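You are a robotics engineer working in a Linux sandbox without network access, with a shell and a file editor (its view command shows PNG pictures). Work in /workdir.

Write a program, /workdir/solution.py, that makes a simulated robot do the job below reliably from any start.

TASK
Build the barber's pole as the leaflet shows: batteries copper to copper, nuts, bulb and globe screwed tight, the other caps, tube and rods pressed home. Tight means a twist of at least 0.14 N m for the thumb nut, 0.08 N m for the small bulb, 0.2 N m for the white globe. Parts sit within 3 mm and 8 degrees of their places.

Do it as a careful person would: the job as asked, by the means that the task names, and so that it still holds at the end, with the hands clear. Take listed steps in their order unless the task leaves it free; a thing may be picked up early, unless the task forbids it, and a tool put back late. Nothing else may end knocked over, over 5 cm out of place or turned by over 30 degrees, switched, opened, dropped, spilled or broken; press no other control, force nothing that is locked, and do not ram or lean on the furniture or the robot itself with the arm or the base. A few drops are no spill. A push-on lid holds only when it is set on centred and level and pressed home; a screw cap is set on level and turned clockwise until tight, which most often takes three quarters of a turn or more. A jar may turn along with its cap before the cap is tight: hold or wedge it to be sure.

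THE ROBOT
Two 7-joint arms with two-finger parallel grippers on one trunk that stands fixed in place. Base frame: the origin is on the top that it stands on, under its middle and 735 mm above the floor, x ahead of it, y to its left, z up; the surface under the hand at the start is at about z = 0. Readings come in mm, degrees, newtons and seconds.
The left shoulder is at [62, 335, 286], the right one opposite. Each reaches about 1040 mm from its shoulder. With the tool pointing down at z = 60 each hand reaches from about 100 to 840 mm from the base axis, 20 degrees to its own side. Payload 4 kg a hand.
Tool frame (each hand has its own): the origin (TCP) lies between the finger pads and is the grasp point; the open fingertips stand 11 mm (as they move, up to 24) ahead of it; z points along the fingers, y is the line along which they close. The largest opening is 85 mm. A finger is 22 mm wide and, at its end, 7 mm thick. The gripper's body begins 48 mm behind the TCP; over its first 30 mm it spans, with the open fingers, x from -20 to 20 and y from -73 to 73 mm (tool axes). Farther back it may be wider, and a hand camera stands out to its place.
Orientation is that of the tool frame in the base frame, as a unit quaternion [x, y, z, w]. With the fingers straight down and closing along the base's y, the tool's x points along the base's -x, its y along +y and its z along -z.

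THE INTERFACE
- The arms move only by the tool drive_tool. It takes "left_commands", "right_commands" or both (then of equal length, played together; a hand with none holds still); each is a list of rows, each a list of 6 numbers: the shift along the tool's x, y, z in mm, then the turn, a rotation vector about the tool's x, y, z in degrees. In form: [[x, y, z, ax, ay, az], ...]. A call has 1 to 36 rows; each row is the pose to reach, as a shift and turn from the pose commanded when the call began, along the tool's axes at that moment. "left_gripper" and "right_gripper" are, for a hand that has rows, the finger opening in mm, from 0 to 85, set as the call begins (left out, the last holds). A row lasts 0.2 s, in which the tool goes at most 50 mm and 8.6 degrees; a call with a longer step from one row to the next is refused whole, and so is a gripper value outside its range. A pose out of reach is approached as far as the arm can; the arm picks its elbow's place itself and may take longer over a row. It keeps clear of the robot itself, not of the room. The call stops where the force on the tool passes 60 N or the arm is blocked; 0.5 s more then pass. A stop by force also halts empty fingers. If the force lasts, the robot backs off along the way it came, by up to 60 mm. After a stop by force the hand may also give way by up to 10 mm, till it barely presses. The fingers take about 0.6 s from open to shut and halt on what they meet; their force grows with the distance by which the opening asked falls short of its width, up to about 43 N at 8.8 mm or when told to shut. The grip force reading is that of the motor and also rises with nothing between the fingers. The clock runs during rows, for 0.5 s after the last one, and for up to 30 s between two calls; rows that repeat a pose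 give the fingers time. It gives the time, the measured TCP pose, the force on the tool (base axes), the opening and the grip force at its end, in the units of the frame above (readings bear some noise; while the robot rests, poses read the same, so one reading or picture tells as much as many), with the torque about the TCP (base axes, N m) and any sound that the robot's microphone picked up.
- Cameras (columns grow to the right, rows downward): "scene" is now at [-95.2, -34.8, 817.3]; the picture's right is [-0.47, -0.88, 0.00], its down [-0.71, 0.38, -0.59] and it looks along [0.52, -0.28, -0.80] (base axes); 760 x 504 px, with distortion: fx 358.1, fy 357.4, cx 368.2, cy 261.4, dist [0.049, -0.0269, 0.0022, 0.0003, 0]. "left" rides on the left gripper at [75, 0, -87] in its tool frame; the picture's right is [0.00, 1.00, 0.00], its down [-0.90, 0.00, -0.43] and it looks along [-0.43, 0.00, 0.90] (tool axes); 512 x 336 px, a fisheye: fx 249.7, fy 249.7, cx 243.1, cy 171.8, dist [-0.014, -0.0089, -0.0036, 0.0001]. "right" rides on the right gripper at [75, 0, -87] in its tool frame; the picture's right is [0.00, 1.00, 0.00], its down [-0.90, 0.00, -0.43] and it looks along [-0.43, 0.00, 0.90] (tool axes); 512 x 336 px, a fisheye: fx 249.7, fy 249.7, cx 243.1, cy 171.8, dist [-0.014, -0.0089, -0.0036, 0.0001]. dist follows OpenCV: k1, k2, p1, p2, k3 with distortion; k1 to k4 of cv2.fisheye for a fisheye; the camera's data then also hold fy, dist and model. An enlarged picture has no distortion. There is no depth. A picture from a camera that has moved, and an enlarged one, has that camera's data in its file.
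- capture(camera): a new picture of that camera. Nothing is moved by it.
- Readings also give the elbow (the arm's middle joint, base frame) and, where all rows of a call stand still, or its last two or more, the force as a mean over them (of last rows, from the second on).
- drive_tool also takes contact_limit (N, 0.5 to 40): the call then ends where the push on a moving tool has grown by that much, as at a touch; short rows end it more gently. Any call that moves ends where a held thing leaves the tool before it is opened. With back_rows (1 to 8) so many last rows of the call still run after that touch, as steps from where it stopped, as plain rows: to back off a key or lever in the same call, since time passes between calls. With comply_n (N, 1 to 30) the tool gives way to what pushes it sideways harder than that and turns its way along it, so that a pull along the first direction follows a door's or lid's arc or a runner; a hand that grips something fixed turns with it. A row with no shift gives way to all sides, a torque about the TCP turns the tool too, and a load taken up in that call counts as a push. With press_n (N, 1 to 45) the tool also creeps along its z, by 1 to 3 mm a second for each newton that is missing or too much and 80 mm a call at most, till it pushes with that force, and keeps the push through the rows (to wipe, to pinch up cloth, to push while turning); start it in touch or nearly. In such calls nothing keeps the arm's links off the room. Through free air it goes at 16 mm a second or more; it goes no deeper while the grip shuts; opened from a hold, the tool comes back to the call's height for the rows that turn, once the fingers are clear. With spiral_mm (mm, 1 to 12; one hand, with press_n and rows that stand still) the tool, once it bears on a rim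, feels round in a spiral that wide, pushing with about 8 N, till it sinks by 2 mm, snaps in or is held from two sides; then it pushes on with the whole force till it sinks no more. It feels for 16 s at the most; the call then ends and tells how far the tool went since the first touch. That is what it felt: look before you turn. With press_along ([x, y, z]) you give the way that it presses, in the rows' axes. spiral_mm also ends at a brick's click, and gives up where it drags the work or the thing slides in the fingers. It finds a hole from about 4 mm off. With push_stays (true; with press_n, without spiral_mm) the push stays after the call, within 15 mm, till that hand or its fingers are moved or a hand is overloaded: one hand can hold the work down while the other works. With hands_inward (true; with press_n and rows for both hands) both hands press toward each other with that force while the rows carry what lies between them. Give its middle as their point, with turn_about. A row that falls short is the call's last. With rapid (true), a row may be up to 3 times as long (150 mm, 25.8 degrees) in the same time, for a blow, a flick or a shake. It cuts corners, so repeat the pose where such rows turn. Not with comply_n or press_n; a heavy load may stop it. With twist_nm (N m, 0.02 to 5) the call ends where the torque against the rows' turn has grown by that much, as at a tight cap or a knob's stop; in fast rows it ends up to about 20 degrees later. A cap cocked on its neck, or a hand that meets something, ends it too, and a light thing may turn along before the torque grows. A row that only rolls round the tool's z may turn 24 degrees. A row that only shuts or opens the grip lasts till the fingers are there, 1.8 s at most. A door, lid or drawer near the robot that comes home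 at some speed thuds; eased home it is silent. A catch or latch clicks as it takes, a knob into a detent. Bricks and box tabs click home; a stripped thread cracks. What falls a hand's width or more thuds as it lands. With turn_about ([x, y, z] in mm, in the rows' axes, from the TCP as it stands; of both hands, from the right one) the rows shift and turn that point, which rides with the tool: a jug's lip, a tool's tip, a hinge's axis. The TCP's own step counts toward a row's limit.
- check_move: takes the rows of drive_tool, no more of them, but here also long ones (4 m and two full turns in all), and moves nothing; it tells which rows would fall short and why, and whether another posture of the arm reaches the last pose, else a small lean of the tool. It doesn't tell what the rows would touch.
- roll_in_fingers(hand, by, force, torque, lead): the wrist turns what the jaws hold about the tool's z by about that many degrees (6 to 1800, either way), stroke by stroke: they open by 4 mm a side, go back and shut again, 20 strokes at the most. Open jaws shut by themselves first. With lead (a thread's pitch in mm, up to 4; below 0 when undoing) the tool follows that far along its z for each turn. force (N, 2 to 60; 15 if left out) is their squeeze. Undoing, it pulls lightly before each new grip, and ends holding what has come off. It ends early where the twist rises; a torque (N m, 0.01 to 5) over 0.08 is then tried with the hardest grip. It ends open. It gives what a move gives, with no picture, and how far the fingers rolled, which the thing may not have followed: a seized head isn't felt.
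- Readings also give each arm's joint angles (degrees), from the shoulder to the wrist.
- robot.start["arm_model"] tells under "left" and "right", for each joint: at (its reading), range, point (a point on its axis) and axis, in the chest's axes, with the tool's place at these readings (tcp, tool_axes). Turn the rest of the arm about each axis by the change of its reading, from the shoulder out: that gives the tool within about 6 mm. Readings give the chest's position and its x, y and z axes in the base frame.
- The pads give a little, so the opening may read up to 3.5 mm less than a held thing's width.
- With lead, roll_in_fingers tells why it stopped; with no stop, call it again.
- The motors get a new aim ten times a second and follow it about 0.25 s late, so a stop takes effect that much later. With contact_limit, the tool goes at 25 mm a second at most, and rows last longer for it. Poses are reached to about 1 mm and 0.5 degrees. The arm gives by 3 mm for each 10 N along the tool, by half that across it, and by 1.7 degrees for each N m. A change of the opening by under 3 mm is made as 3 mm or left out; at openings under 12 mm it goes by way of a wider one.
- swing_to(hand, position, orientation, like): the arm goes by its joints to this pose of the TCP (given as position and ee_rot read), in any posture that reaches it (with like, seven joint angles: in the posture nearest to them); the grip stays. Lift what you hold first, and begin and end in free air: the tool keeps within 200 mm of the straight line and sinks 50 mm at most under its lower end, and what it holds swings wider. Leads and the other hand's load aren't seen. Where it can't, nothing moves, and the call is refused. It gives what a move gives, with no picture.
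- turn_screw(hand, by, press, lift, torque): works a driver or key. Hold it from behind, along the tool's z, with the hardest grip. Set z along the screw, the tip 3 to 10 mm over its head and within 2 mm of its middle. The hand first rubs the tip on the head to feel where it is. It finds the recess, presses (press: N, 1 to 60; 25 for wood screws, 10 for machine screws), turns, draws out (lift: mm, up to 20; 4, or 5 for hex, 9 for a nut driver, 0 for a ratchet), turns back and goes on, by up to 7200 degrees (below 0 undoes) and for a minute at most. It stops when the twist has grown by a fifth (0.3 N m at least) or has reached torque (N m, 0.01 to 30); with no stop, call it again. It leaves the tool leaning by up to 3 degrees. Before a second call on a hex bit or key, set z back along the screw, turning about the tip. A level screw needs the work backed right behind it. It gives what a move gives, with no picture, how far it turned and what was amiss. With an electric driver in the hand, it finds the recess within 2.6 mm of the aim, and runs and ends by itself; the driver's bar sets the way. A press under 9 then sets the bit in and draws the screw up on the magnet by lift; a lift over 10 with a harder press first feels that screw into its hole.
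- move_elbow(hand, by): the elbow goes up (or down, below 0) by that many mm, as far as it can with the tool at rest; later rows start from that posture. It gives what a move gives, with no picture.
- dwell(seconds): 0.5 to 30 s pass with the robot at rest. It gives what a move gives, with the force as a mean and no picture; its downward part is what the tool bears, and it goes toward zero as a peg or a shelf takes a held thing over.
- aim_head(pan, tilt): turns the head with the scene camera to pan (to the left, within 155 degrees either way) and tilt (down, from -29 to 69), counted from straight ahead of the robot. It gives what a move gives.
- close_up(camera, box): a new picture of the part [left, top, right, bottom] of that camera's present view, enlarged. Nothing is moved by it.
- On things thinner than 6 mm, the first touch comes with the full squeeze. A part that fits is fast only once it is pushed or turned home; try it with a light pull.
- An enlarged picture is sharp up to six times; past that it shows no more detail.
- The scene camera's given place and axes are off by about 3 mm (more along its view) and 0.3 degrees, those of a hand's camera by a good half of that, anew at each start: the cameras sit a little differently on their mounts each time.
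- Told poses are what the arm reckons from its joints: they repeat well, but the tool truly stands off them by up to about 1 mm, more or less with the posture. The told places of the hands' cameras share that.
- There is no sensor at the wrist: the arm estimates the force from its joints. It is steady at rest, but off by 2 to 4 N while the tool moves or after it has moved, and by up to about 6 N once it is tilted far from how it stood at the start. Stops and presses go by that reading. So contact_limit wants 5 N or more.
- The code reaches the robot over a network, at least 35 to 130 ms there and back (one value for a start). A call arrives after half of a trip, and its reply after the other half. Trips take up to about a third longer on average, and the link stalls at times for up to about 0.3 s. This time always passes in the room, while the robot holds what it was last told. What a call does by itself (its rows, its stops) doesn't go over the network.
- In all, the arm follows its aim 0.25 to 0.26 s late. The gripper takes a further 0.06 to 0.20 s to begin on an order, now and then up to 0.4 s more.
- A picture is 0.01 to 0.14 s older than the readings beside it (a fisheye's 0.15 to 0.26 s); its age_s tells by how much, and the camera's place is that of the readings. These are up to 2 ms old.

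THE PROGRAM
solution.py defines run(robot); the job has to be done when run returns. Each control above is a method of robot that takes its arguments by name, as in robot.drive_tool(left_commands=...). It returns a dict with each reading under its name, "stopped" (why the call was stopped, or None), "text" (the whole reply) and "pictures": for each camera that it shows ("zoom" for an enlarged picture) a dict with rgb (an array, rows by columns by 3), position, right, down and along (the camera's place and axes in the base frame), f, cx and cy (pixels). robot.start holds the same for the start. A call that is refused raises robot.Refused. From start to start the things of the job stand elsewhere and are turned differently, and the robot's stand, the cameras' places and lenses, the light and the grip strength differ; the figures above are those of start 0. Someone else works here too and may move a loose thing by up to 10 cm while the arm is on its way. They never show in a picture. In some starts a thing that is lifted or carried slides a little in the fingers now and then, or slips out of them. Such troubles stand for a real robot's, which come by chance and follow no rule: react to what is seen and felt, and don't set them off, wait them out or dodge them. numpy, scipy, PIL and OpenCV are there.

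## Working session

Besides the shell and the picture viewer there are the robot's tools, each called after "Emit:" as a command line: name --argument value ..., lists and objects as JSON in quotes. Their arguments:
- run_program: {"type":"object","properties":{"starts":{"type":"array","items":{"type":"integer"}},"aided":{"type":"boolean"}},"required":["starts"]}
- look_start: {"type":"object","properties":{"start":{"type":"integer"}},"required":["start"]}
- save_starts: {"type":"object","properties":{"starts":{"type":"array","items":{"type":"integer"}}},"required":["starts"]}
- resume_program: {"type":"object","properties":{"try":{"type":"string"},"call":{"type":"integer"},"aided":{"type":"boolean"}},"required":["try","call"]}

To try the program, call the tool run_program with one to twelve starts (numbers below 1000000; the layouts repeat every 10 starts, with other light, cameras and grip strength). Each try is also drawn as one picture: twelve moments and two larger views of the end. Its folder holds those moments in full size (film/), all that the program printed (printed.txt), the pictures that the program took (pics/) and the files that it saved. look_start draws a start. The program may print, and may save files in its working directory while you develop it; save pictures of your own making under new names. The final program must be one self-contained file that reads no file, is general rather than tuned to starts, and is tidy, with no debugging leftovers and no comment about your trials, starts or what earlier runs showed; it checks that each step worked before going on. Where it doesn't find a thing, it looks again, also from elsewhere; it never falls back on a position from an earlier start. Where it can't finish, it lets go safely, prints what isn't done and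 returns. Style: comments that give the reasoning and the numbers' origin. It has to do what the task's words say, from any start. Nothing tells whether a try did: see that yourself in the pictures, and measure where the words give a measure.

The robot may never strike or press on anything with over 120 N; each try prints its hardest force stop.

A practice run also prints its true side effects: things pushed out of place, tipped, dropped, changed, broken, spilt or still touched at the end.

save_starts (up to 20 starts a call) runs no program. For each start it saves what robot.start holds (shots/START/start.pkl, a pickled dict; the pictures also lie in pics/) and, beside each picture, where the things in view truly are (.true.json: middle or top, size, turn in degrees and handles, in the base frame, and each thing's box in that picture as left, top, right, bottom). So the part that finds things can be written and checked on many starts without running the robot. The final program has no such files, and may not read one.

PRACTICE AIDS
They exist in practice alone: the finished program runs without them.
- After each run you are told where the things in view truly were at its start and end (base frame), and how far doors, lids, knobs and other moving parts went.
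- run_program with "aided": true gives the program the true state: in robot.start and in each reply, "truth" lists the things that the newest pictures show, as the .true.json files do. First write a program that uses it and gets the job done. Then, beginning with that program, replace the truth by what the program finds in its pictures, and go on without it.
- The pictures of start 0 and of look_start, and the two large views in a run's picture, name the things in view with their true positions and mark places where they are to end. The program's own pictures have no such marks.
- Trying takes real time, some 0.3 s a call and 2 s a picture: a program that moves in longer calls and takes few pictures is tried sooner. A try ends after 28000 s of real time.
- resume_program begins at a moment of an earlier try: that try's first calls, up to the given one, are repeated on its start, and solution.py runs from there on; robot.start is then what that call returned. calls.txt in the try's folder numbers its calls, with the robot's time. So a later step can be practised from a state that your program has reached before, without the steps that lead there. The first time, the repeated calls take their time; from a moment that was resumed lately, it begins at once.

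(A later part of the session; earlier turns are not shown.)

```bash
cd /workdir; cat src/j_build.py; cat dev/xlib.py; cat dev/mk.sh
```

```text
# ----------------------------------------------------------------------------- building

# Where a part is tried, from its measured place: the tightest fit takes it from 0.7 mm off.
PECKS = [(radius * math.cos(a), radius * math.sin(a)) for radius, count in ((0, 1), (1.2, 6), (2.4, 10))
         for a in np.linspace(0, 2 * np.pi, count, endpoint=False)]


class Misfit(Trouble):
    """The part does not fit as it should."""


class Builder(Handler):
    """Puts each part in its place."""

    def over(self, thing, goal):
        """How high the thing in the hand still stands over its goal."""
        return (self.arm.pose @ thing.held)[2, 3] - goal[2, 3]

    def steer(self, rod, seat, goal):
        """A rod pivots in the fingers, and half a degree puts its end beside the socket.  From
        14 mm up, its end shows well against the socket's dark bore.  Returns the socket's pose."""
        arm, grip = self.arm, HOLDS[ROD].tips + 12
        for _ in range(4):
            tool = arm.pose
            view = self.eyes.picture(carry(goal, [0, 0, seat.rim]), 25)
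            pose = tool @ rod.held
            goal, clear = fit(view, [post(8.3, 0, 9.5, bore=5.2)], goal, x=4, y=4,
                              screens=[post(5.8, 0, 160).moved(inv(goal) @ pose)])
            # The near edge of the bore looks like the rod's end: search short of it first.
            tries = [fit(view, [post(5, 0, 6)], tool @ shift(x=x) @ rod.held, frame=tool, screens=[post(5.8, 5, 160)], x=reach, y=3)
                     for x, reach in ((-2.5, 5.5), (6, 3))]
            end, score = tries[0] if tries[0][1] > 0.4 else max(tries, key=lambda entry: entry[1])
            x, y, _ = (inv(pose) @ end)[:3, 3]
            log(' steer %.2f %.2f' % (clear, score), (inv(tool) @ end - rod.held)[:2, 3].round(1), (end - goal)[:2, 3].round(1))
            if min(clear, score) < 0.25:
                raise Trouble("the rod's end or its socket does not show")
            rod.held = rod.held @ shift(z=grip) @ turn(math.degrees(y / grip), math.degrees(-x / grip)) @ shift(z=-grip)
            arm.aim = tool
            if apart(end, goal) < 2 and math.hypot(x, y) < 1.5:
                break
            self.move(shift(z=seat.rim + 14) @ goal @ inv(rod.held), settle=True)
        return goal

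    def press(self, force, rows=6, **options):
        return self.after(self.arm.play([self.arm.aim] * rows, **self.arm.pushing(force), **options))

    def check_work(self, seat):
        """Looks past the part in the hand whether the work still stands where it was measured."""
        base = self.base_of(seat)
        view = self.eyes.picture(carry(base.pose, [0, 0, base.part.level]), base.part.radius + 12)
        pose, score = fit(view, base.part.bodies, base.pose, screens=self.screens(base.pose, base), x=5, y=5)
        log(' work %.2f' % score, (pose - base.pose)[:2, 3].round(1))
        if score < 0.25 or apart(pose, base.pose) > 3:
            raise Trouble("the work has been moved")

    def set_on(self, thing, seat, goal):
        """Brings the thing over its goal and lowers it till it bears there.  If it comes to stand on
        the rim, it feels its way in; where that would bend the work or shift the thing in the
        fingers, it is set down again in rings round the place instead.  Returns the goal."""
        self.mind_slide(thing)
        if thing.part is not COVER:     # the cover hides it all
            self.check_work(seat)
        for x, y in PECKS[:3 if seat.feels else 5 if thing.part is ROD else None]:
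            if thing.part is ROD:
                if self.over(thing, goal) < seat.rim + 10:
                    self.move(shift(z=seat.rim + 14) @ goal @ inv(thing.held), step=15, settle=True)
                goal = self.steer(thing, seat, goal)
                x, y = x / 2, y / 2
            tool = goal @ shift(x, y) @ inv(thing.held)
            if self.over(thing, goal) > seat.clear + 8 > seat.rim + 8:
                self.move(shift(z=seat.clear + 5) @ tool, shift(z=seat.rim + 5) @ tool, step=5, contact_limit=8)
            elif self.over(thing, goal) > seat.rim + 8:
                self.move(shift(z=seat.rim + 5) @ tool)
            else:
                self.move(shift(z=seat.rim + 4 - self.over(thing, goal)) @ self.arm.aim, shift(z=seat.rim + 4) @ tool)
            self.move(shift(z=seat.rests - 2.5) @ tool, step=2, contact_limit=6)
            rep(self.arm, thing.held, goal, 'touch')
            for _ in range(2 * seat.feels):
                if self.over(thing, goal) > seat.rests + 2.5:
                    self.press(10, rows=3, spiral_mm=4)
                    rep(self.arm, thing.held, goal, 'spiral')
            if thing.part is NUT and thing.fallen and self.over(thing, goal) < seat.rests - 2.2:
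                raise Misfit(f"{thing} slides over the thread")
            if self.over(thing, goal) < seat.rests + 2.5:
                return goal
            self.ease()
        raise Misfit(f"{thing} does not go into its place")

    def push_home(self, thing, goal):
        """Push fits take up to 24 N, and the force reads up to 6 N off."""
        arm, before = self.arm, self.arm.loose
        arm.loose += 1
        for force in (16, 24, 32):
            self.press(force)
            rep(arm, thing.held, goal, 'press%d' % force)
            if not arm.loose or arm.loose <= before and force > 20:
                return
        if self.over(thing, goal) > 0.5:
            arm.loose = before
            raise Misfit(f"{thing} does not snap in")

    def press_on(self, spot, yaw):
        """Pushes down on a spot with the end of one of the shut fingers."""
        arm, before = self.arm, self.arm.loose
        tool = upright(*spot, yaw) @ DOWN @ shift(0, 3.5, -tip_reach(0))
        self.travel(shift(z=12) @ tool, grip=0)
        self.move(shift(z=-3) @ tool, step=3, contact_limit=6)
        rep(arm, inv(tool), np.eye(4), 'on')
        for force in (18, 26):
            if arm.loose >= before:
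                self.press(force, rows=4)
                rep(arm, inv(tool), np.eye(4), 'again%d' % force)
        self.move(shift(z=25) @ tool, step=10)

    def mend(self):
        """Presses home what has popped: each rod by its tip, and the tube through the plate."""
        plate = self.built(PLATE)[0].pose
        spots = [(side, 46 + 5 * bool(self.built(GLOBE)), 19) for side in range(45, 360, 90)] + [(side, 51, 12) for side in (0, 180)]
        for side, radius, z in spots * 2:
            if self.arm.loose:
                spot, yaw = carry(plate @ turn(z=side), [radius, 0, z]), yaw_of(plate) + side
                self.press_on(spot, min(yaw, yaw + 180, key=lambda yaw: abs(wrist_roll(upright(*spot, yaw) @ DOWN))))

    def free_rolls(self, tool, thing):
        """The widest range of the wrist's roll in which the hand touches nothing round this pose."""
        hold, points = HOLDS[thing.part], self.obstacles(thing)
        points = points[points[:, 2] > tool[2, 3] - tip_reach(hold.width)]
        boxes, rolls = hand_boxes(hold.width + 9, hold.width), range(-140, 141, 10)
        clear = [clearance([tool @ turn(z=wrist_roll(tool) - roll)], boxes, points) > 4 for roll in rolls]
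        runs = [[roll for roll, _ in run] for free, run in itertools.groupby(zip(rolls, clear), lambda pair: pair[1]) if free]
        widest = max(runs, key=len, default=[0])
        if len(widest) < 5:
            raise Trouble(f"there is no room to turn {thing}")
        return widest[0], widest[-1]

    def around(self, thing, height):
        """Sets the open hand upright round a thing that stands this high over its goal."""
        hold = HOLDS[thing.part]
        tool = upright(*thing.pose[:3, 3]) @ shift(z=hold.tips + height) @ DOWN @ shift(z=-tip_reach(hold.width))
        self.move(tool @ turn(z=wrist_roll(tool) - wrist_roll(self.arm.aim)), grip=hold.width + 9)

    def tighten_nut(self, nut, seat, afresh):
        """Turns a nut down from where it rests on its thread, till it is tight."""
        arm, hold = self.arm, HOLDS[NUT]
        pitch, turns, twist = seat.thread
        self.around(nut, seat.rests * afresh)
        tool = arm.pose
        low, high = self.free_rolls(tool, nut)
        log(' rolls', low, high)
        if afresh:      # long strokes with a hard grip are quick
            quick = (turns - 0.3) * 360
            strokes = math.ceil(quick / (high - low))
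            for _ in range(strokes):
                arm.roll(wrist_roll(arm.pose) - (low + high + quick / strokes) / 2, grip=hold.width + 9)
                arm.roll(quick / strokes, grip=hold.shut, pitch=pitch)
            rep(arm, inv(tool) @ nut.pose, nut.pose, 'turned')
        arm.roll(wrist_roll(arm.pose) - min(high, (low + high) / 2 + 60), grip=hold.width + 9)
        for _ in range(4):
            stopped = arm.call("roll_in_fingers", hand="right", by=330, force=12, torque=twist, lead=pitch)
            rep(arm, inv(tool) @ nut.pose, nut.pose, 'roll t%.0f' % arm.now['clock'])
            # A rub can raise the twist once.  Tight is what then hardly turns on, but for the give of the pads.
            if stopped and "torque" in stopped and arm.now["fingers rolled"] < 25:
                return
        raise Misfit(f"{nut} does not come tight")

    def centre(self, thing):
        """Brings the open hand onto the plate's axis.  The rods spring out of their sockets if
        the plate is pushed aside by 1.1 mm, and the arm goes to 0.5 mm only by chance."""
        arm, plate = self.arm, self.built(PLATE)[0]
        for _ in range(4):
            view = self.eyes.picture(carry(plate.pose, [0, 0, 20]), 62)
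            screens = self.screens(plate.pose, plate) + [body.moved(inv(plate.pose) @ shift(z=4) @ thing.pose) for body in thing.part.bodies]
            pose, score = fit(view, PLATE.bodies, plate.pose, screens=screens, x=2.5, y=2.5, z=1.5, az=3)
            x, y = (pose - arm.pose)[:2, 3]
            log('  centre %.2f' % score, '%.2f %.2f' % (x, y), (pose - plate.pose)[:3, 3].round(2), '%.1f' % wrap(yaw_of(pose) - yaw_of(plate.pose)))
            if score < 0.25 or math.hypot(x, y) < 0.5:
                return
            arm.play([shift(0.7 * x, 0.7 * y) @ arm.aim] * 4)

    @contextlib.contextmanager
    def steadied(self):
        """The left hand pinches the plate's rim between two rods.  Flat on flat, it takes the plate
        as it stands; and it comes 1 mm low, so that it bears down on the rods rather than pulls."""
        left, plate = self.left, self.built(PLATE)[0]

        def stations(side, skew):
            rim = carry(plate.pose @ turn(z=side), [48, 0, 8.5])
            heading = wrap(yaw_of(plate.pose) + side + 180 + skew)
            return [left.station_at(rim, heading, tip_reach(5) - depth) for depth in (11, -16)]

        def room(side, skew):       # to the elbow's full bend, and from the wrist to the robot's column
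            wrists = [(station[1], carry(left.pose_at(station), [0, 0, -WRIST_BACK])) for station in stations(side, skew)]
            return min(min(reach - 235, 420 - reach, wrist[0] - 40, 40) for reach, wrist in wrists) - abs(skew) / 2

        pinch, ready = stations(*max(itertools.product(range(0, 360, 90), range(-24, 25, 3)), key=lambda way: room(*way)))
        beside = ready + (12, 0, 0, 27)
        log(' steady', pinch.round(), ready.round())
        try:
            if left.go(beside, left_gripper=26) or left.go(ready, step=20, contact_limit=10) or left.go(pinch, step=5, contact_limit=8):
                raise Trouble("the left hand was stopped on its way to the plate")
            lt(self.arm, 'at pinch', left.pose_at(pinch))
            left.fingers(0)
            lt(self.arm, 'pinched', left.pose_at(pinch))
            yield
        finally:
            lt(self.arm, 'held', left.pose_at(pinch))
            left.fingers(26)
            lt(self.arm, 'opened', left.pose_at(pinch))
            for station, step in ((ready, 10), (beside, 30), (left.PARKED, 40)):
                left.go(station, step)

    def tighten_on_top(self, thing, seat, afresh):
        """Runs a thing on the pole's top down with a light grip.  The rest goes in small steps with
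        a firm one, since in a long stroke the tool wanders by a millimetre, and the globe's twist
        grows by 0.08 N m a degree.  The lamp holder turns along at 0.06 N m; pressed onto the
        plate with 15 N, it holds up to 0.2 N m."""
        arm, hold, bulb = self.arm, HOLDS[thing.part], thing.part is BULB
        pitch, turns, twist = seat.thread
        self.around(thing, seat.rests * afresh)
        quick = turns * 360 - 18
        strokes = math.ceil(quick / 250) * afresh
        for _ in range(strokes):
            arm.roll(wrist_roll(arm.pose) - quick / strokes / 2, grip=hold.width + 9)
            self.centre(thing)
            arm.roll(quick / strokes, grip=hold.width - (2.8 if bulb else 4.5), pitch=pitch)
            top(arm, 'stroke')
        for _ in range(4):
            arm.roll(wrist_roll(arm.pose) - 30, grip=hold.width + 9)
            idle = np.mean([arm.nudge(1) for _ in range(8)])
            self.centre(thing)
            arm.fingers(hold.width - 10)
            if bulb:
                self.press(15, rows=3)
                arm.play([arm.aim @ turn(z=angle) for angle in range(5, 46, 5)], **arm.pushing(15))
            felt = []
            while len(felt) < (10 if bulb else 45) and (len(felt) < 3 or np.mean(felt[-3:]) < twist):
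                felt.append((arm.nudge(3, **arm.pushing(15)) if bulb else arm.nudge(1)) - idle)
            top(arm, 'idle %.2f felt %s' % (idle, np.round(felt[-8:], 2)) + str(len(felt)))
            self.ease()
            arm.fingers(hold.width + 9)
            if np.mean(felt[-3:]) >= twist:
                return
        raise Trouble(f"{thing} does not come tight")

    def inspect(self, thing):
        """Draws back, and looks whether the thing sits at its goal."""
        arm, part, goal = self.arm, thing.part, thing.pose
        self.move(backed(arm.aim, goal[2, 3] + part.height + 45), settle=True)
        view = self.eyes.picture(carry(goal, [0, 0, max(part.height - 20, part.height / 2)]), part.radius + 20)
        pose, score = fit(view, part.bodies, goal, frame=level(arm.pose), screens=self.screens(goal, thing), y=2, z=9)
        log(' inspect %.2f' % score, (pose - goal)[:3, 3].round(1), tru(arm, rep.name, goal), arm.loose)
        if score < 0.3 or pose[2, 3] > goal[2, 3] + 3.5:
            thing.seated = False
            raise Trouble(f"{thing} does not sit in its place")

    def fetch(self, thing, seat):
        """Measures the seat and brings the thing over it.  Returns its goal."""
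        if self.carried:
            yaw = yaw_of(thing.pose)
            goal = self.sight(seat, tilt_and_yaw(self.arm.aim)[1])
            goal = nearest(goal, thing.part, yaw) if thing.part.period else upright(*goal[:3, 3], yaw)
        else:
            goal = self.built(seat.support)[0].pose @ seat.place
            if thing.astray:
                self.set_up(thing, goal)
            goal = nearest(goal, thing.part, yaw_of(thing.pose))
            grasp, put = self.planned(thing, goal)
            goal = nearest(self.sight(seat, tilt_and_yaw(put)[1]), thing.part, yaw_of(goal))
            self.locate(thing, tilt_and_yaw(grasp)[1])
            goal = self.take(thing, goal)
        thing.homes[1:] = [shift(z=seat.rests) @ goal]
        self.travel(shift(z=seat.clear + 14) @ goal @ inv(thing.held))
        return goal

    def mount(self, thing, seat):
        afresh = not thing.seated
        goal = self.fetch(thing, seat) if afresh else thing.pose
        with self.steadied() if seat.on_top else contextlib.nullcontext():
            if afresh:
                goal = self.set_on(thing, seat, goal)
                if seat.snaps:
                    self.push_home(thing, goal)
                self.let_go(thing)
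                thing.pose, thing.seated = goal, True
            if seat.thread:
                (self.tighten_on_top if seat.on_top else self.tighten_nut)(thing, seat, afresh)
        self.inspect(thing)
        thing.built = True
        if self.built(PLATE):
            self.mend()

    def regroup(self, thing, seat, trouble):
        """Gets the hand clear after a trouble.  A part that has fallen and then does not fit is
        taken to be upside down."""
        flip = isinstance(trouble, Misfit) and thing.fallen and thing.kind in UPSIDE_DOWN
        self.ease()
        if not self.carried:
            self.arm.fingers(max(HOLDS[thing.part].open + 6, self.arm.opening))
            thing.seated = thing.seated and not flip
            thing.astray = not thing.seated
        self.after(self.arm.go(shift(z=seat.rim + 8 if self.carried else 40) @ self.arm.aim, step=20))
        thing.flipped = thing.flipped or flip
        if self.carried and (thing.flipped or thing.astray):
            self.set_aside(thing)

    def step(self, seat):
        """One step of the leaflet.  A slip is no fault of the way it was tried, and counts for less."""
        thing = min((thing for thing in self.things if thing.kind is seat.part and not thing.built),
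                    key=lambda thing: apart(thing.pose, self.built(FOOT)[0].pose))
        rep.name = NAMES[thing.kind]
        patience, last = 10, None
        while patience > 0 and not thing.built:
            log('==', SEATS.index(seat), thing, '#%d t%.0f' % (self.arm.robot.n, self.arm.now['clock']))
            try:
                if last:
                    self.regroup(thing, seat, last)
                self.mount(thing, seat)
            except Trouble as trouble:
                log('TROUBLE', trouble, thing.pose[:3, 3].round(), tru(self.arm, rep.name, thing.pose))
                print(f"{trouble}.")
                patience, last = patience - (1 if isinstance(trouble, Lost) else 3), trouble
        if not thing.built:
            raise Trouble(f"{thing} could not be put in its place")

    def get_ready(self):
        arm = self.arm
        self.left.set_out()
        arm.go(backed(arm.aim, 400))
        arm.swing(self.survey_pose(*self.SURVEY[0]))
        self.take_stock()
        foot, cover = (next(thing for thing in self.things if thing.part is part) for part in (FOOT, COVER))
        foot.pose, foot.built = nearest(foot.pose, FOOT, yaw_of(cover.pose)), True      # the foot is the same both ways round
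        self.map_table(foot)
        self.calibrate(foot)

    def withdraw(self):
        """Sets down what the hand still holds, and takes the hand away."""
        with contextlib.suppress(Trouble):
            self.ease()
            if self.carried:
                self.set_aside(self.carried)
        with contextlib.suppress(Trouble):
            self.arm.fingers(max(self.arm.opening, 40))
            self.travel(self.survey_pose(*self.SURVEY[1]))


import pickle, json, time
class Counted:
    def __init__(s, robot):
        s._r=robot; s.n=0; s.start=robot.start; s.Refused=robot.Refused
        if 'right' not in s.start.get('pictures',{}):
            s.start=dict(s.start); s.start['pictures']=s.capture(camera='right')['pictures']
    def __getattr__(s, k):
        f=getattr(s._r,k)
        def g(**kw):
            r=f(**kw); s.n+=1; return r
        return g
def keep(v,name):
    pickle.dump(dict(position=v.told[:3,3], right=v.told[:3,0], down=v.told[:3,1], along=v.told[:3,2], f=v.focal, cx=v.centre[0], cy=v.centre[1], rgb=v.rgb),open(name+'.pkl','wb'))
LOG=open('log.txt','w')
def log(*a): print(*a,file=LOG,flush=True)
def tru(a,name,near=None):
    ts=[t for t in a.now.get('truth',[]) if name in t['name']]
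    if near is not None: ts=sorted(ts,key=lambda t:np.hypot(t['centre'][0]-near[0,3],t['centre'][1]-near[1,3]))[:1]
    return ' '.join('T(%d %d z%d y%d t%d)'%(*t['centre'][:2],t['foot_top_z'][0],t['yaw'],t['tilt']) for t in ts)
def snd(a): return [l for l in a.now['text'].split('\n') if not l.startswith(('left_','right_','chest','head','clock','right joints','left joints'))]
NAMES={KNOB:'switch cap',DISC:'disc',DRUM:'drum',TUBE:'tube',ROD:'rod',PLATE:'crown',HOLDER:'holder',BULB:'bulb',GLOBE:'globe',FINIAL:'finial',SIGN:'sign',NUT:'nut',COVER:'cover',MOTOR:'motor',BATTERY:'battery'}
def rep(a,held,goal,label):
    n=a.now; s=' | '.join(s.replace('the right tool went since the first touch','went').replace('(right hand)','')[:64] for s in snd(a) if 'changed by as much' not in s)
    log(' ',label,'#%d'%a.robot.n,(a.pose@held-goal)[:3,3].round(1),'F%.0f'%n['right_contact_force'][2],tru(a,rep.name,goal),s)
rep.name='zz'

def zoomtruth(b,thing):
    if thing.part is NUT: return
    r=b.arm.robot.close_up(camera='right',box=[215,150,275,215])
    log('    Z',' '.join('%s(%d %d z%d y%d t%d)'%(t['name'].split()[-1],*t['centre'][:2],t['foot_top_z'][0],t['yaw'],t['tilt']) for t in r.get('truth',[])), '|', ' '.join('%s(y%d t%d)'%(t['name'].split()[-1],t['yaw'],t['tilt']) for t in b.arm.now.get('truth',[]) if 'rod' in t['name'] or 'tube' in t['name']))

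class Top:
    """experiment helpers for the top of the pole"""
    def __init__(s,robot):
        s.b=Builder(Counted(robot)); s.arm=s.b.arm; s.place=s.arm.pose[:3,3].copy()
    def T(s,name):
        return next((t for t in s.arm.now.get('truth',[]) if name in t['name']),None)
    def st(s,tag):
        arm=s.arm; n=arm.now; ts=n.get('truth',[])
        log(tag,'#%d'%arm.robot.n,'Tz %.2f'%n['right_ft_torque'][2],'F %.0f %.0f %.0f'%tuple(arm.force),'p %.1f %.1f %.1f'%tuple(arm.pose[:3,3]-s.place),'w',arm.opening,'g',n['right_gripper_force'],
            'rods',*['%d'%t['tilt'] for t in ts if 'rod' in t['name']],
            ' '.join('%s(y%d t%d z%d)'%(t['name'].split()[-1][:2],t['yaw'],t['tilt'],t['foot_top_z'][0]) for t in ts if any(k in t['name'] for k in ('tube','crown','holder','bulb','globe')) and t['centre'][2]>100),n.get('heard',''),n['stopped'] or '',n.get('fingers rolled',''))
    def turnby(s,a,grip=None,dz=0,per=12,**kw):
        arm=s.arm; x,y,z=carry(inv(arm.aim),s.place+[0,0,dz]); k=math.ceil(abs(a)/per)
        rows=[[x,y,z,0,0,0]]*(2 if grip is not None else 0)+[[x,y,z,0,0,a*min(i+1,k)/k] for i in range(k+1)]
        arm.call('drive_tool',right_commands=rows,**({'right_gripper':grip} if grip is not None else {}),**kw)
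    def repress(s,top,opening,forces=(12,18,25,32)):
        """top: z of the spot"""
        arm=s.arm; arm.fingers(opening); back=arm.aim
        tool=upright(*s.place[:2],top,tilt_and_yaw(arm.aim)[1])@DOWN@shift(0,0,-tip_reach(0))
        arm.go(shift(z=20)@tool); arm.fingers(0); arm.go(shift(z=-4)@tool,step=3,contact_limit=6); s.st('  touch')
        for f in forces:
            s.b.press(f,rows=5); s.st('  press%d'%f)
        arm.go(shift(z=20)@tool,step=10); arm.fingers(opening); arm.go(back); arm.heard=''
def pure(s,a,grip=None,per=23.5,still=1,**kw):
    k=math.ceil(abs(a)/per)
    rows=[[0,0,0,0,0,0]]*(3 if grip is not None else 0)+[[0,0,0,0,0,a*min(i+1,k)/k] for i in range(k+still)]
    s.arm.call('drive_tool',right_commands=rows,**({'right_gripper':grip} if grip is not None else {}),**kw)
def side(s,P,bodies,h,half,screens=()):
    arm=s.arm; v=s.b.eyes.picture(carry(P,[0,0,h]),half); tool=arm.pose
    p,sc=fit(v,bodies,P,frame=level(tool),y=2.5,z=2,x=1.5,screens=screens)
    return carry(inv(tool),carry(p,[0,0,h])),sc,tool
def swing_of(arm):
    w=carry(arm.pose,[0,0,-WRIST_BACK])-SHOULDER; e=np.array(arm.now['right_elbow'])-SHOULDER
    w/=np.linalg.norm(w); up=np.array([0,0,1.])-w[2]*w; up/=np.linalg.norm(up)
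    return math.degrees(math.atan2(e@np.cross(up,w),e@up))
def jl(arm,tag=''):
    log(' J',tag,'#%d'%arm.robot.n,*np.int32(arm.pose[:3,3]),'roll %.0f'%wrist_roll(arm.pose),'swing %.0f'%swing_of(arm),'j',*np.int32(arm.now['right_joint angles']),'e',*np.int32(arm.now['right_elbow']),arm.now['stopped'] or '')
def top(arm,tag):
    n=arm.now; ts=n.get('truth',[])
    log(' ',tag,'#%d'%arm.robot.n,'Tz %.2f'%n['right_ft_torque'][2],'F %.0f %.0f %.0f'%tuple(arm.force),'p %.1f %.1f %.1f'%tuple(arm.pose[:3,3]),'w',arm.opening,'g',n['right_gripper_force'],'L %.0f %.0f %.0f T%.2f'%(*n['left_contact_force'],n['left_ft_torque'][2]),
        ' '.join('%s(y%d t%d z%d)'%(t['name'].split()[-1][:2],t['yaw'],t['tilt'],t['foot_top_z'][0]) for t in ts if any(k in t['name'] for k in ('tube','crown','holder','bulb','globe','finial')) and t['centre'][2]>100),n.get('heard',''),n['stopped'] or '')
def restore(robot,upto,foot=(435.6,-247.9,140.4),loose={GLOBE:(255,4,0),FINIAL:(338,58,0),SIGN:(215,138,126)},mount=(1.74,0.1,1.41,0.06,0.06,0.09)):
    b=Builder(Counted(robot)); b.eyes.mount=CAMERA@moving(*mount)
    f=Thing(FOOT,upright(*foot[:2],0,foot[2])); f.built=True; b.things=[f]
    for seat in SEATS[:upto]:
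        t=Thing(seat.part,b.built(seat.support)[0].pose@seat.place); t.built=t.seated=True; b.things.append(t)
    for p,(x,y,w) in loose.items():
        if not b.built(p): b.things.append(Thing(p,upright(x,y,p.rest,w)))
    return b
def lt(arm,tag,goal):
    n=arm.now; d=inv(goal)@arm.pose_of('left')
    log('  L',tag,'#%d'%arm.robot.n,'off',d[:3,3].round(1),rotvec(d).round(1),'F %.0f %.0f %.0f'%tuple(n['left_contact_force']),'T %.2f %.2f %.2f'%tuple(n['left_ft_torque']),'w',n['left_grip_width'],'j',*np.int32(n['left_joint angles']),n.get('heard',''),n['stopped'] or '')
#!/bin/bash
# mk.sh experiment.py  -> solution.py
cd /workdir; cat src/[a-y]_*.py dev/xlib.py $1 > solution.py; python -m py_compile solution.py && wc -l solution.py
```

```bash
cd /workdir; cat dev/fake.py; cat x/d1.py; cat dev/t41.py; ls x dev; ls runs | tail -20
```

```text
from S import *
import S
G=vars(S)
LOGS=[]
def log(*a): LOGS.append(' '.join(map(str,a)))
def rep(*a): pass
def tru(*a): return ''
def snd(*a): return ""
G.update(jl=rep,top=rep,lt=rep,zoomtruth=rep,snd=snd,log=log,rep=rep,tru=tru,NAMES={p:p.name for p in KIT})
PARTS={p.name:p for p in KIT}
class Fake:
    class Refused(Exception): pass
    def __init__(s,layout):
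        s.start=pickle.load(open(f'/workdir/shots/{layout}/start.pkl','rb')); s.now=dict(s.start); s.n=0
        s.T=shift(*s.now['right_position']); s.T[:3,:3]=Rotation.from_quat(s.now['right_ee_rot']).as_matrix(); s.L=shift(*s.now['left_position']); s.L[:3,:3]=Rotation.from_quat(s.now['left_ee_rot']).as_matrix(); s.w=85; s.t=0; s.b=None; s.worst={}; s.label=''; s.high=0
    def reply(s,**k):
        s.n+=1; s.now=dict(s.now,left_position=s.L[:3,3].tolist(),left_ee_rot=Rotation.from_matrix(s.L[:3,:3]).as_quat().tolist(),right_ft_torque=[0,0,0.5*(s.w in (23,60))],right_position=s.T[:3,3].tolist(),right_ee_rot=Rotation.from_matrix(s.T[:3,:3]).as_quat().tolist(),right_grip_width=s.w,stopped=None,clock=s.t,heard='',text=''); s.now.update(k); return s.now
    def drive_tool(s,right_commands=None,left_commands=None,right_gripper=None,**k):
        if right_commands is None:
            T0=s.L; last=np.eye(4); assert len(left_commands)<=36
            for r in left_commands:
                M=moving(*r); d=inv(last)@M; last=M
                assert np.linalg.norm(d[:3,3])<=50.01 and np.linalg.norm(rotvec(d))<=8.61,d
                s.t+=.2
            s.L=T0@M; s.t+=.5
            return s.reply(left_grip_width=max(k.get('left_gripper',s.now['left_grip_width']),4.8))
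        assert len(right_commands)<=36
        if right_gripper is not None:
            s.w=right_gripper
            for t in s.b.things:
                if t.part in HOLDS:
                    h=HOLDS[t.part]; pose=s.T@t.held if t.held is not None else t.pose
                    if np.linalg.norm(carry(pose,[0,0,h.tips])-carry(s.T,[0,0,tip_reach(h.width)]))<12: s.w=max(s.w,h.width)
        last=np.eye(4); T0=s.T
        for r in right_commands:
            M=moving(*r); d=inv(last)@M; rv=rotvec(d); last=M
            assert np.linalg.norm(d[:3,3])<=50.01,d
            assert np.linalg.norm(rv)<=8.61 or (np.linalg.norm(rv[:2])<.1 and abs(rv[2])<=24),rv
            s.T=T0@M; s.t+=0.2 if 'contact_limit' not in k else max(.2,np.linalg.norm(d[:3,3])/25)
            if not reachable(s.T,0) and s.label and not 145<=abs(wrist_roll(s.T))<150: s.worst[s.label+' unreach']=1; log('    UNREACH',s.T[:3,3].round(),'roll %.0f'%wrist_roll(s.T),'span %.0f'%np.linalg.norm(carry(s.T,[0,0,-WRIST_BACK])-SHOULDER))
            if np.linalg.norm(d[:3,3])>9 and s.b.things:
                near=[t for t in s.b.things if t.held is None and apart(t.pose,s.T)<12 and not t.built]
                P=s.b.obstacles(*near); P=P[P[:,2]>33] if s.b.carried and s.b.carried.part is ROD else P; g=s.b.gap([s.T],s.w,P); s.worst[s.label]=min(s.worst.get(s.label,99),g)
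                if g<4.5: log('    TIGHT %.1f'%g,s.T[:3,3].round(),'w %.0f'%s.w,bool(s.b.carried),[t.part.name for t in s.b.things if t.held is None and t not in near and s.b.gap([s.T],s.w,carry(t.pose,t.part.cloud))<4.5])
        s.t+=0.5
        return s.reply(heard='snap' if 'press_n' in k else '')
    def swing_to(s,hand,position,orientation,like):
        T=shift(*position); T[:3,:3]=Rotation.from_quat(orientation).as_matrix(); setattr(s,'T' if hand=='right' else 'L',T); return s.reply()
    def move_elbow(s,**k): return s.reply()
    def roll_in_fingers(s,**k): s.t+=8; return s.reply(stopped='the twist at the wrist rose to the torque asked for',**{'fingers rolled':5})
class V:
    def __init__(s,eye): s.eye=eye
def play(layout,lay):
    G.update(fit=lambda v,b,p,**k:(p,.9),fit_mount=lambda v,b,p:(CAMERA,p))
    Eyes.picture=lambda s,p,h:V((s.arm.pose@CAMERA)[:3,3])
    def search(v,part,centre,radius,rest,count=4):
        return [(0.9,upright(x,y,part.rest,w)) for n,x,y,w in lay if n==part.name and math.hypot(x-centre[0],y-centre[1])<radius]
    G['search']=search
    Arm.lift_elbow=lambda s: None
    r=Fake(layout); b=Builder(r); r.b=b; b.get_ready()
    for k,seat in enumerate(SEATS):
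        r.label='%d'%k; b.step(seat)
    b.arm.loose=12; r.label='mend'; b.mend()
    return r
if __name__=='__main__':
    L=json.load(open('layouts.json'))
    for l in sys.argv[1:]:
        t=time.time(); LOGS.clear()
        try:
            r=play(int(l),L[l]); print(l,'cpu %.0f sim %.0f calls %d'%(time.time()-t,r.t,r.n),{k:round(v) for k,v in r.worst.items() if v<9})
        except Trouble as x: print(l,'TROUBLE',x)
        print('   ',' | '.join(s.strip() for s in LOGS if s.startswith((' rolls',' steady')) or (s.startswith(' plan') and (' lean 0' not in s or int(s.split()[1])>45))))
        open(f'/tmp/fake{l}.log','w').write('\n'.join(LOGS))
def the(b,kind):
    return min((t for t in b.things if t.kind is kind and not t.built and not t.astray),key=lambda t:apart(t.pose,b.built(FOOT)[0].pose))
def lift(b,t):
    b.locate(t,tilt_and_yaw(b.planned(t,t.pose)[0])[1]); b.take(t,t.pose)
def dropped(b,t):
    t.pose=b.arm.pose@t.held; t.held=None; t.astray=t.fallen=True
    b.arm.fingers(HOLDS[t.part].width+16); log('DROPPED',t,'#%d'%b.arm.robot.n,t.pose[:3,3].round(),b.arm.now.get('heard'))
    b.arm.go(shift(z=50)@b.arm.aim,step=20)
def topple(b,kind,lean=66):
    t=the(b,kind); rep.name=NAMES[kind]; log('== topple',t,'t%.0f'%b.arm.now['clock'])
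    lying=next(p for p in TOPPLED if p.kind is kind)
    corners=np.array([c for box in hand_boxes(HOLDS[kind].open) for c in itertools.product(*zip(*box))])
    def at(l,held):
        T=pose@shift(x=0.25*kind.height*(kind.height>100))@turn(y=l)@DOWN
        return shift(z=5-carry(T,np.vstack([corners,carry(held,kind.cloud)]))[:,2].min())@T
    h=inv(shift(z=HOLDS[kind].tips)@DOWN@shift(z=-tip_reach(HOLDS[kind].width))); t.part=lying; P=b.obstacles(t)
    for pose in b.clearings(t):
        way=[at(l,h) for l in np.linspace(0,lean,8)]
        if all(limber(T,0) for T in way) and clearance(way,hand_boxes(HOLDS[kind].open),P)>8: break
    else: t.part=kind; raise Trouble('no place to topple')
    t.part=kind; lift(b,t)
    b.travel(shift(z=10)@at(0,t.held)); b.arm.play([at(l,t.held) for l in np.linspace(0,lean,14)]+[at(lean,t.held)]); jl(b.arm,'leant')
    dropped(b,t); t.pose=pose.copy(); t.part=lying
    b.arm.go(level(shift(z=100)@b.arm.aim))
    return t
def recover(b,t):
    seat=next(s for s in SEATS if s.part is t.kind)
    try: b.set_up(t,b.built(FOOT)[0].pose@shift(z=100)); log('RECOVERED',t,'t%.0f'%b.arm.now['clock'],tru(b.arm,rep.name,t.pose))
    except Trouble as x:
        log('FAILED',x,tru(b.arm,rep.name,t.pose))
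        if b.carried: dropped(b,t)
        return
    if t.kind in (FINIAL,MOTOR): return
    b.set_aside(t,lambda p: (inv(b.built(FOOT)[0].pose)@p)[0,3]**2>330**2 or p[0,3]<330); t.astray=True
def dead_reckon(b):
    """no wide search: if the first close look fails, look from the side all the same, and trust the pose"""
    real=b.examine
    def find(t):
        s,part,pose=real(t,t.pose[:3,3])
        tr=[q for q in b.arm.now.get('truth',[]) if rep.name in q['name']]
        q=min(tr,key=lambda q:np.hypot(*(q['centre'][:2]-t.pose[:2,3])),default=None)
        log(' TRUTH',q and (q['centre'],q['foot_top_z'],q['yaw'],q['tilt']),'score %.2f'%s)
        if s>0.8:
            t.part,t.pose=part,nearest(pose,part,yaw_of(t.pose))
        else:
            m=carry(t.pose,[0,0,t.part.level]); b.hover(m,150+t.part.radius,min([yaw_of(t.pose)+k for k in (-90,90)],key=lambda y:abs(wrist_roll(upright(*m,y)@DOWN))),slant=.5); b.eyes.picture(m,t.part.radius+35)
            b.hover(m,400,tilt_and_yaw(b.arm.aim)[1]); b.eyes.picture(m,210)
            raise Trouble('not seen')
    b.find=find
def wide(b,t):
    m=np.r_[t.pose[:2,3],0]; b.hover(m+[40,-50,0],400,tilt_and_yaw(b.arm.aim)[1]); b.eyes.picture(m+[40,-50,0],210); log(' wide #%d'%b.arm.robot.n,tru(b.arm,rep.name,t.pose))
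def experiment(b,kinds,rods):
    b.step(SEATS[3]); dead_reckon(b)
    for kind in kinds:
        try:
            t=topple(b,kind,{DISC:78,ROD:25,TUBE:35,DRUM:35,SIGN:35,BULB:40,FINIAL:48,HOLDER:56}.get(kind,66)); wide(b,t); recover(b,t)
        except Trouble as x:
            log('TROUBLE',x)
            if b.carried: dropped(b,b.carried)
    cover=b.built(COVER)[0].pose
    for x,y,z in rods:
        try:
            t=the(b,ROD); rep.name='rod'; lift(b,t); goal=cover@shift(x,y,z-13.3)
            T=goal@inv(t.held); T=level(upright(*T[:3,3],bearing(T)+170)@DOWN)
            b.travel(T); b.arm.play([shift(6*k,4*k,0)@T for k in range(1,4)],grip=30); dropped(b,t); t.pose=upright(*t.pose[:2,3]); t.part=next(p for p in TOPPLED if p.kind is ROD)
            wide(b,t)
            q=[q for q in b.arm.now.get('truth',[]) if 'rod' in q['name'] and q['tilt']>20 and all(apart(o.pose,shift(*q['centre']))>15 for o in b.things if o is not t and o.kind is ROD)]
            log(' RODS',[(k['centre'],k['foot_top_z'],k['yaw'],k['tilt']) for k in q])
            if q: t.pose=upright(*q[0]['centre'][:2])
            recover(b,t)
        except Trouble as x:
            log('TROUBLE',x)
def run(robot):
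    b=Builder(Counted(robot))
    try:
        b.get_ready()
        f=b.built(FOOT)[0].pose[:2,3]; L=json.loads(LAYOUTS)
        lay=min(L,key=lambda k:sum(min(np.hypot(t.pose[0,3]-x,t.pose[1,3]-y) for n,x,y,w in L[k] if n==t.part.name) for t in b.things))
        log('LAYOUT',lay)
        if lay=='2': return experiment(b,[NUT,BULB,KNOB,DISC,TUBE,FINIAL],[])
        if lay=='4': return experiment(b,[ROD,SIGN,DRUM,HOLDER,MOTOR],[(-20,-110,14),(50,30,65),(20,130,14)])
        for seat in SEATS:
            try: b.step(seat)
            except Trouble as x:
                log('SKIP',x); thing=next((t for t in b.things if t.kind is seat.part and not t.built and (t.seated or t.astray or t.held is not None)),None)
                if thing is None: raise
                if thing.held is not None: b.set_aside(thing)
                if thing.seated: thing.built=True
                elif thing.kind in (NUT,BATTERY,KNOB,BULB,FINIAL,SIGN): b.things.remove(thing)
                else: raise
            if b.arm.now['clock']>1700: break
        log('DONE', b.arm.now['clock']); b.withdraw()
    except Trouble as x:
        print('trouble',x); log('GAVE UP',x)
LAYOUTS='{"0": [["white globe", 302, 47, 0], ["striped drum", 285, -299, 0], ["switch cap", 285, 154, 0], ["sign", 221, 88, 0], ["blue top plate", 386, -66, 0], ["thumb nut", 642, -291, 0], ["lamp holder", 537, -93, 0], ["red cover", 575, -416, 0], ["iron foot", 444, -243, 0], ["clear tube", 217, -217, 0], ["drive disc", 755, -404, 0], ["thumb nut", 695, -328, 0], ["motor", 653, -215, 0], ["brass finial", 343, 98, 0], ["guard rod", 194, -62, 0], ["bulb", 441, 45, 0], ["guard rod", 176, -26, 0], ["guard rod", 159, 10, 0], ["guard rod", 141, 46, 0], ["battery", 681, -529, 0], ["battery", 656, -575, 0]], "1": [["striped drum", 291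, -306, 0], ["white globe", 255, 4, 0], ["blue top plate", 333, -95, 0], ["switch cap", 321, 93, 0], ["sign", 215, 136, 0], ["thumb nut", 675, -270, 0], ["lamp holder", 481, -85, 0], ["red cover", 570, -429, 0], ["bulb", 387, 2, 0], ["motor", 604, -222, 0], ["thumb nut", 692, -326, 0], ["iron foot", 434, -247, 0], ["brass finial", 338, 56, 0], ["drive disc", 762, -456, 0], ["clear tube", 154, -254, 0], ["guard rod", 144, -17, 0], ["battery", 687, -565, 0], ["guard rod", 200, -74, 0], ["guard rod", 117, 11, 0], ["guard rod", 172, -46, 0], ["battery", 649, -600, 0]], "2": [["white globe", 257, 88, 0], ["switch cap", 312, 191, 0], ["lamp holder", 434, 28, 0], ["striped drum", 263, -142, 0], ["blue top plate", 324, -23, 0], ["sign", 145, 96, 0], ["bulb", 394, 80, 0], ["iron foot", 418, -206, 0], ["brass finial", 316, 132, 0], ["motor", 612, -237, 0], ["thumb nut", 674, -191, 0], ["red cover", 556, -361, 0], ["clear tube", 188, -44, 0], ["drive disc", 815, -348, 0], ["thumb nut", 600, -138, 0], ["battery", 674, -499, 0], ["battery", 636, -533, 0], ["guard rod", 101, -98, 0], ["guard rod", 128, -125, 0], ["guard rod", 153, -156, 0], ["guard rod", 74, -67, 0]], "4": [["white globe", 271, 85, 0], ["striped drum", 258, -111, 0], ["switch cap", 277, 206, 0], ["blue top plate", 327, -13, 0], ["lamp holder", 486, -84, 0], ["sign", 213, 161, 0], ["red cover", 544, -392, 0], ["clear tube", 169, -136, 0], ["thumb nut", 716, -378, 0], ["thumb nut", 678, -177, 0], ["bulb", 380, 90, 0], ["motor", 553, -114, 0], ["brass finial", 438, 65, 0], ["iron foot", 413, -194, 0], ["drive disc", 757, -326, 0], ["guard rod", 178, -14, 0], ["guard rod", 153, 18, 0], ["battery", 697, -508, 0], ["guard rod", 128, 49, 0], ["guard rod", 104, 80, 0], ["battery", 658, -541, 0]], "5": [["sign", 104, 44, 0], ["white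 globe", 234, 54, 0], ["switch cap", 269, 129, 0], ["blue top plate", 363, -39, 0], ["striped drum", 307, -329, 0], ["thumb nut", 683, -254, 0], ["bulb", 444, 52, 0], ["red cover", 608, -404, 0], ["lamp holder", 519, -62, 0], ["thumb nut", 723, -213, 0], ["iron foot", 482, -213, 0], ["motor", 644, -171, 0], ["drive disc", 732, -325, 0], ["clear tube", 267, -242, 0], ["brass finial", 406, 100, 0], ["battery", 761, -495, 0], ["battery", 800, -460, 0], ["guard rod", 163, -158, 0], ["guard rod", 85, -65, 0], ["guard rod", 112, -96, 0], ["guard rod", 138, -126, 0]], "6": [["white globe", 256, 76, 0], ["switch cap", 236, 176, 0], ["striped drum", 283, -258, 0], ["lamp holder", 445, 5, 0], ["blue top plate", 331, -15, 0], ["thumb nut", 674, -286, 0], ["thumb nut", 707, -240, 0], ["bulb", 390, 86, 0], ["brass finial", 336, 159, 0], ["red cover", 561, -349, 0], ["clear tube", 226, -79, 0], ["iron foot", 409, -182, 0], ["drive disc", 746, -432, 0], ["motor", 586, -122, 0], ["guard rod", 153, 1, 0], ["battery", 666, -526, 0], ["guard rod", 180, -29, 0], ["guard rod", 125, 30, 0], ["battery", 620, -552, 0], ["guard rod", 98, 59, 0], ["sign", 187, 149, 0]], "9": [["white globe", 295, 45, 0], ["switch cap", 391, 109, 0], ["sign", 220, 102, 0], ["striped drum", 291, -186, 0], ["bulb", 427, 58, 0], ["lamp holder", 475, -99, 0], ["blue top plate", 368, -64, 0], ["red cover", 579, -373, 0], ["thumb nut", 694, -252, 0], ["brass finial", 460, 4, 0], ["iron foot", 434, -242, 0], ["clear tube", 250, -109, 0], ["motor", 657, -177, 0], ["thumb nut", 752, -399, 0], ["drive disc", 783, -481, 0], ["battery", 730, -535, 0], ["battery", 698, -576, 0], ["guard rod", 75, -82, 0], ["guard rod", 165, -160, 0], ["guard rod", 107, -108, 0], ["guard rod", 137, -132, 0]], "3": [["white globe", 252, 79, 0],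 ["switch cap", 271, 189, 0], ["striped drum", 290, -299, 0], ["blue top plate", 332, -33, 0], ["lamp holder", 471, -20, 0], ["thumb nut", 591, -220, 0], ["thumb nut", 626, -254, 0], ["sign", 207, 150, 0], ["bulb", 390, 100, 0], ["red cover", 538, -369, 0], ["iron foot", 408, -201, 0], ["drive disc", 726, -251, 0], ["brass finial", 325, 90, 0], ["motor", 641, -182, 0], ["clear tube", 172, -156, 0], ["battery", 745, -456, 0], ["guard rod", 147, 27, 0], ["battery", 722, -503, 0], ["guard rod", 121, 56, 0], ["guard rod", 67, 116, 0], ["guard rod", 94, 87, 0]], "7": [["switch cap", 328, 180, 0], ["white globe", 194, 86, 0], ["striped drum", 206, -75, 0], ["lamp holder", 428, 11, 0], ["blue top plate", 297, 23, 0], ["thumb nut", 631, -265, 0], ["bulb", 356, 119, 0], ["red cover", 519, -351, 0], ["thumb nut", 641, -161, 0], ["brass finial", 247, 126, 0], ["drive disc", 674, -227, 0], ["iron foot", 371, -172, 0], ["sign", 189, 249, 0], ["clear tube", 202, -220, 0], ["motor", 587, -114, 0], ["guard rod", 139, 11, 0], ["battery", 710, -395, 0], ["battery", 694, -444, 0], ["guard rod", 110, 40, 0], ["guard rod", 54, 98, 0], ["guard rod", 81, 69, 0]], "8": [["lamp holder", 550, -54, 0], ["white globe", 220, 56, 0], ["striped drum", 275, -229, 0], ["switch cap", 378, 110, 0], ["thumb nut", 631, -248, 0], ["blue top plate", 333, -20, 0], ["sign", 154, 102, 0], ["bulb", 410, 61, 0], ["thumb nut", 711, -218, 0], ["iron foot", 449, -192, 0], ["drive disc", 725, -355, 0], ["clear tube", 209, -69, 0], ["red cover", 547, -361, 0], ["motor", 582, -147, 0], ["brass finial", 315, 124, 0], ["battery", 711, -452, 0], ["battery", 664, -472, 0], ["guard rod", 86, -92, 0], ["guard rod", 179, -165, 0], ["guard rod", 148, -140, 0], ["guard rod", 119, -115, 0]]}'
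from S import *
r='048_start62'; q='048_start64'; p='048_start65'
CASES=[(r,77,NUT,(586,-160)),(r,102,BULB,(449,-32)),(r,177,KNOB,(480,-21)),(r,305,DISC,(461,3)),(r,342,TUBE,(603,-377)),(r,366,FINIAL,(433,-57)),
(q,80,ROD,(580,-168)),(q,106,SIGN,(618,-247)),(q,169,DRUM,(561,-275)),(q,192,HOLDER,(490,-84)),(q,251,MOTOR,(545,-155)),(q,271,ROD,(509,-165)),(q,289,ROD,(189,-183)),(q,307,ROD,(307,-286))]
def one(c):
    run,n,kind,pt=CASES[c]; t=time.process_time()
    v=V(run,n)
    guesses=[(k,0.) for k in [kind]+[x for x in TOPPLED if x.kind is kind and x.tilt<180]]
    f=Finder.sightings(None,[v],guesses)
    return '%d %s %s %.1fs '%(n,kind.name,pt,time.process_time()-t)+' | '.join('%.2f t%d %.0f %.0f y%.0f'%(s,part.tilt,*T[:2,3],yaw_of(T)) for s,part,T in f)
from multiprocessing import Pool
if __name__=='__main__':
    for t in Pool(2).map(one,range(len(CASES)),1): print(t)
dev:
M0.pkl
S.py
circ.py
fake.py
k1.py
k2.py
layouts.json
leaf.py
lg.sh
lib0.py
meas.py
mk.sh
mont.py
p49.py
p50.py
p51.py
p52.py
p53.py
rz.py
sub.py
t1.py
t10.py
t11.py
t12.py
t13.py
t14.py
t15.py
t16.py
t17.py
t18.py
t19.py
t2.py
t20.py
t21.py
t22.py
t23.py
t24.py
t25.py
t26.py
t27.py
t28.py
t3.py
t30.py
t31.py
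t32.py
t33.py
t4.py
t40.py
t41.py
t5.py
t6.py
t7.py
t8.py
t9.py
xlib.py

x:
d1.py
e1.py
e10.py
e11.py
e12.py
e13.py
e14.py
e15.py
e16.py
e17.py
e18.py
e19.py
e2.py
e20.py
e21.py
e22.py
e23.py
e25.py
e26.py
e27.py
e28.py
e29.py
e3.py
e30.py
e4.py
e5.py
e6.py
e7.py
e8.py
e9.py
full.py
033_start64
034_start61
034_start62
034_start64
035_start61
036_start61
037_start61
038_start61
039_start61
040_start61
041_start61
042_start62
043_start61
044_start61
045_start61
046_start61
047_start61
048_start62
048_start64
048_start65
```

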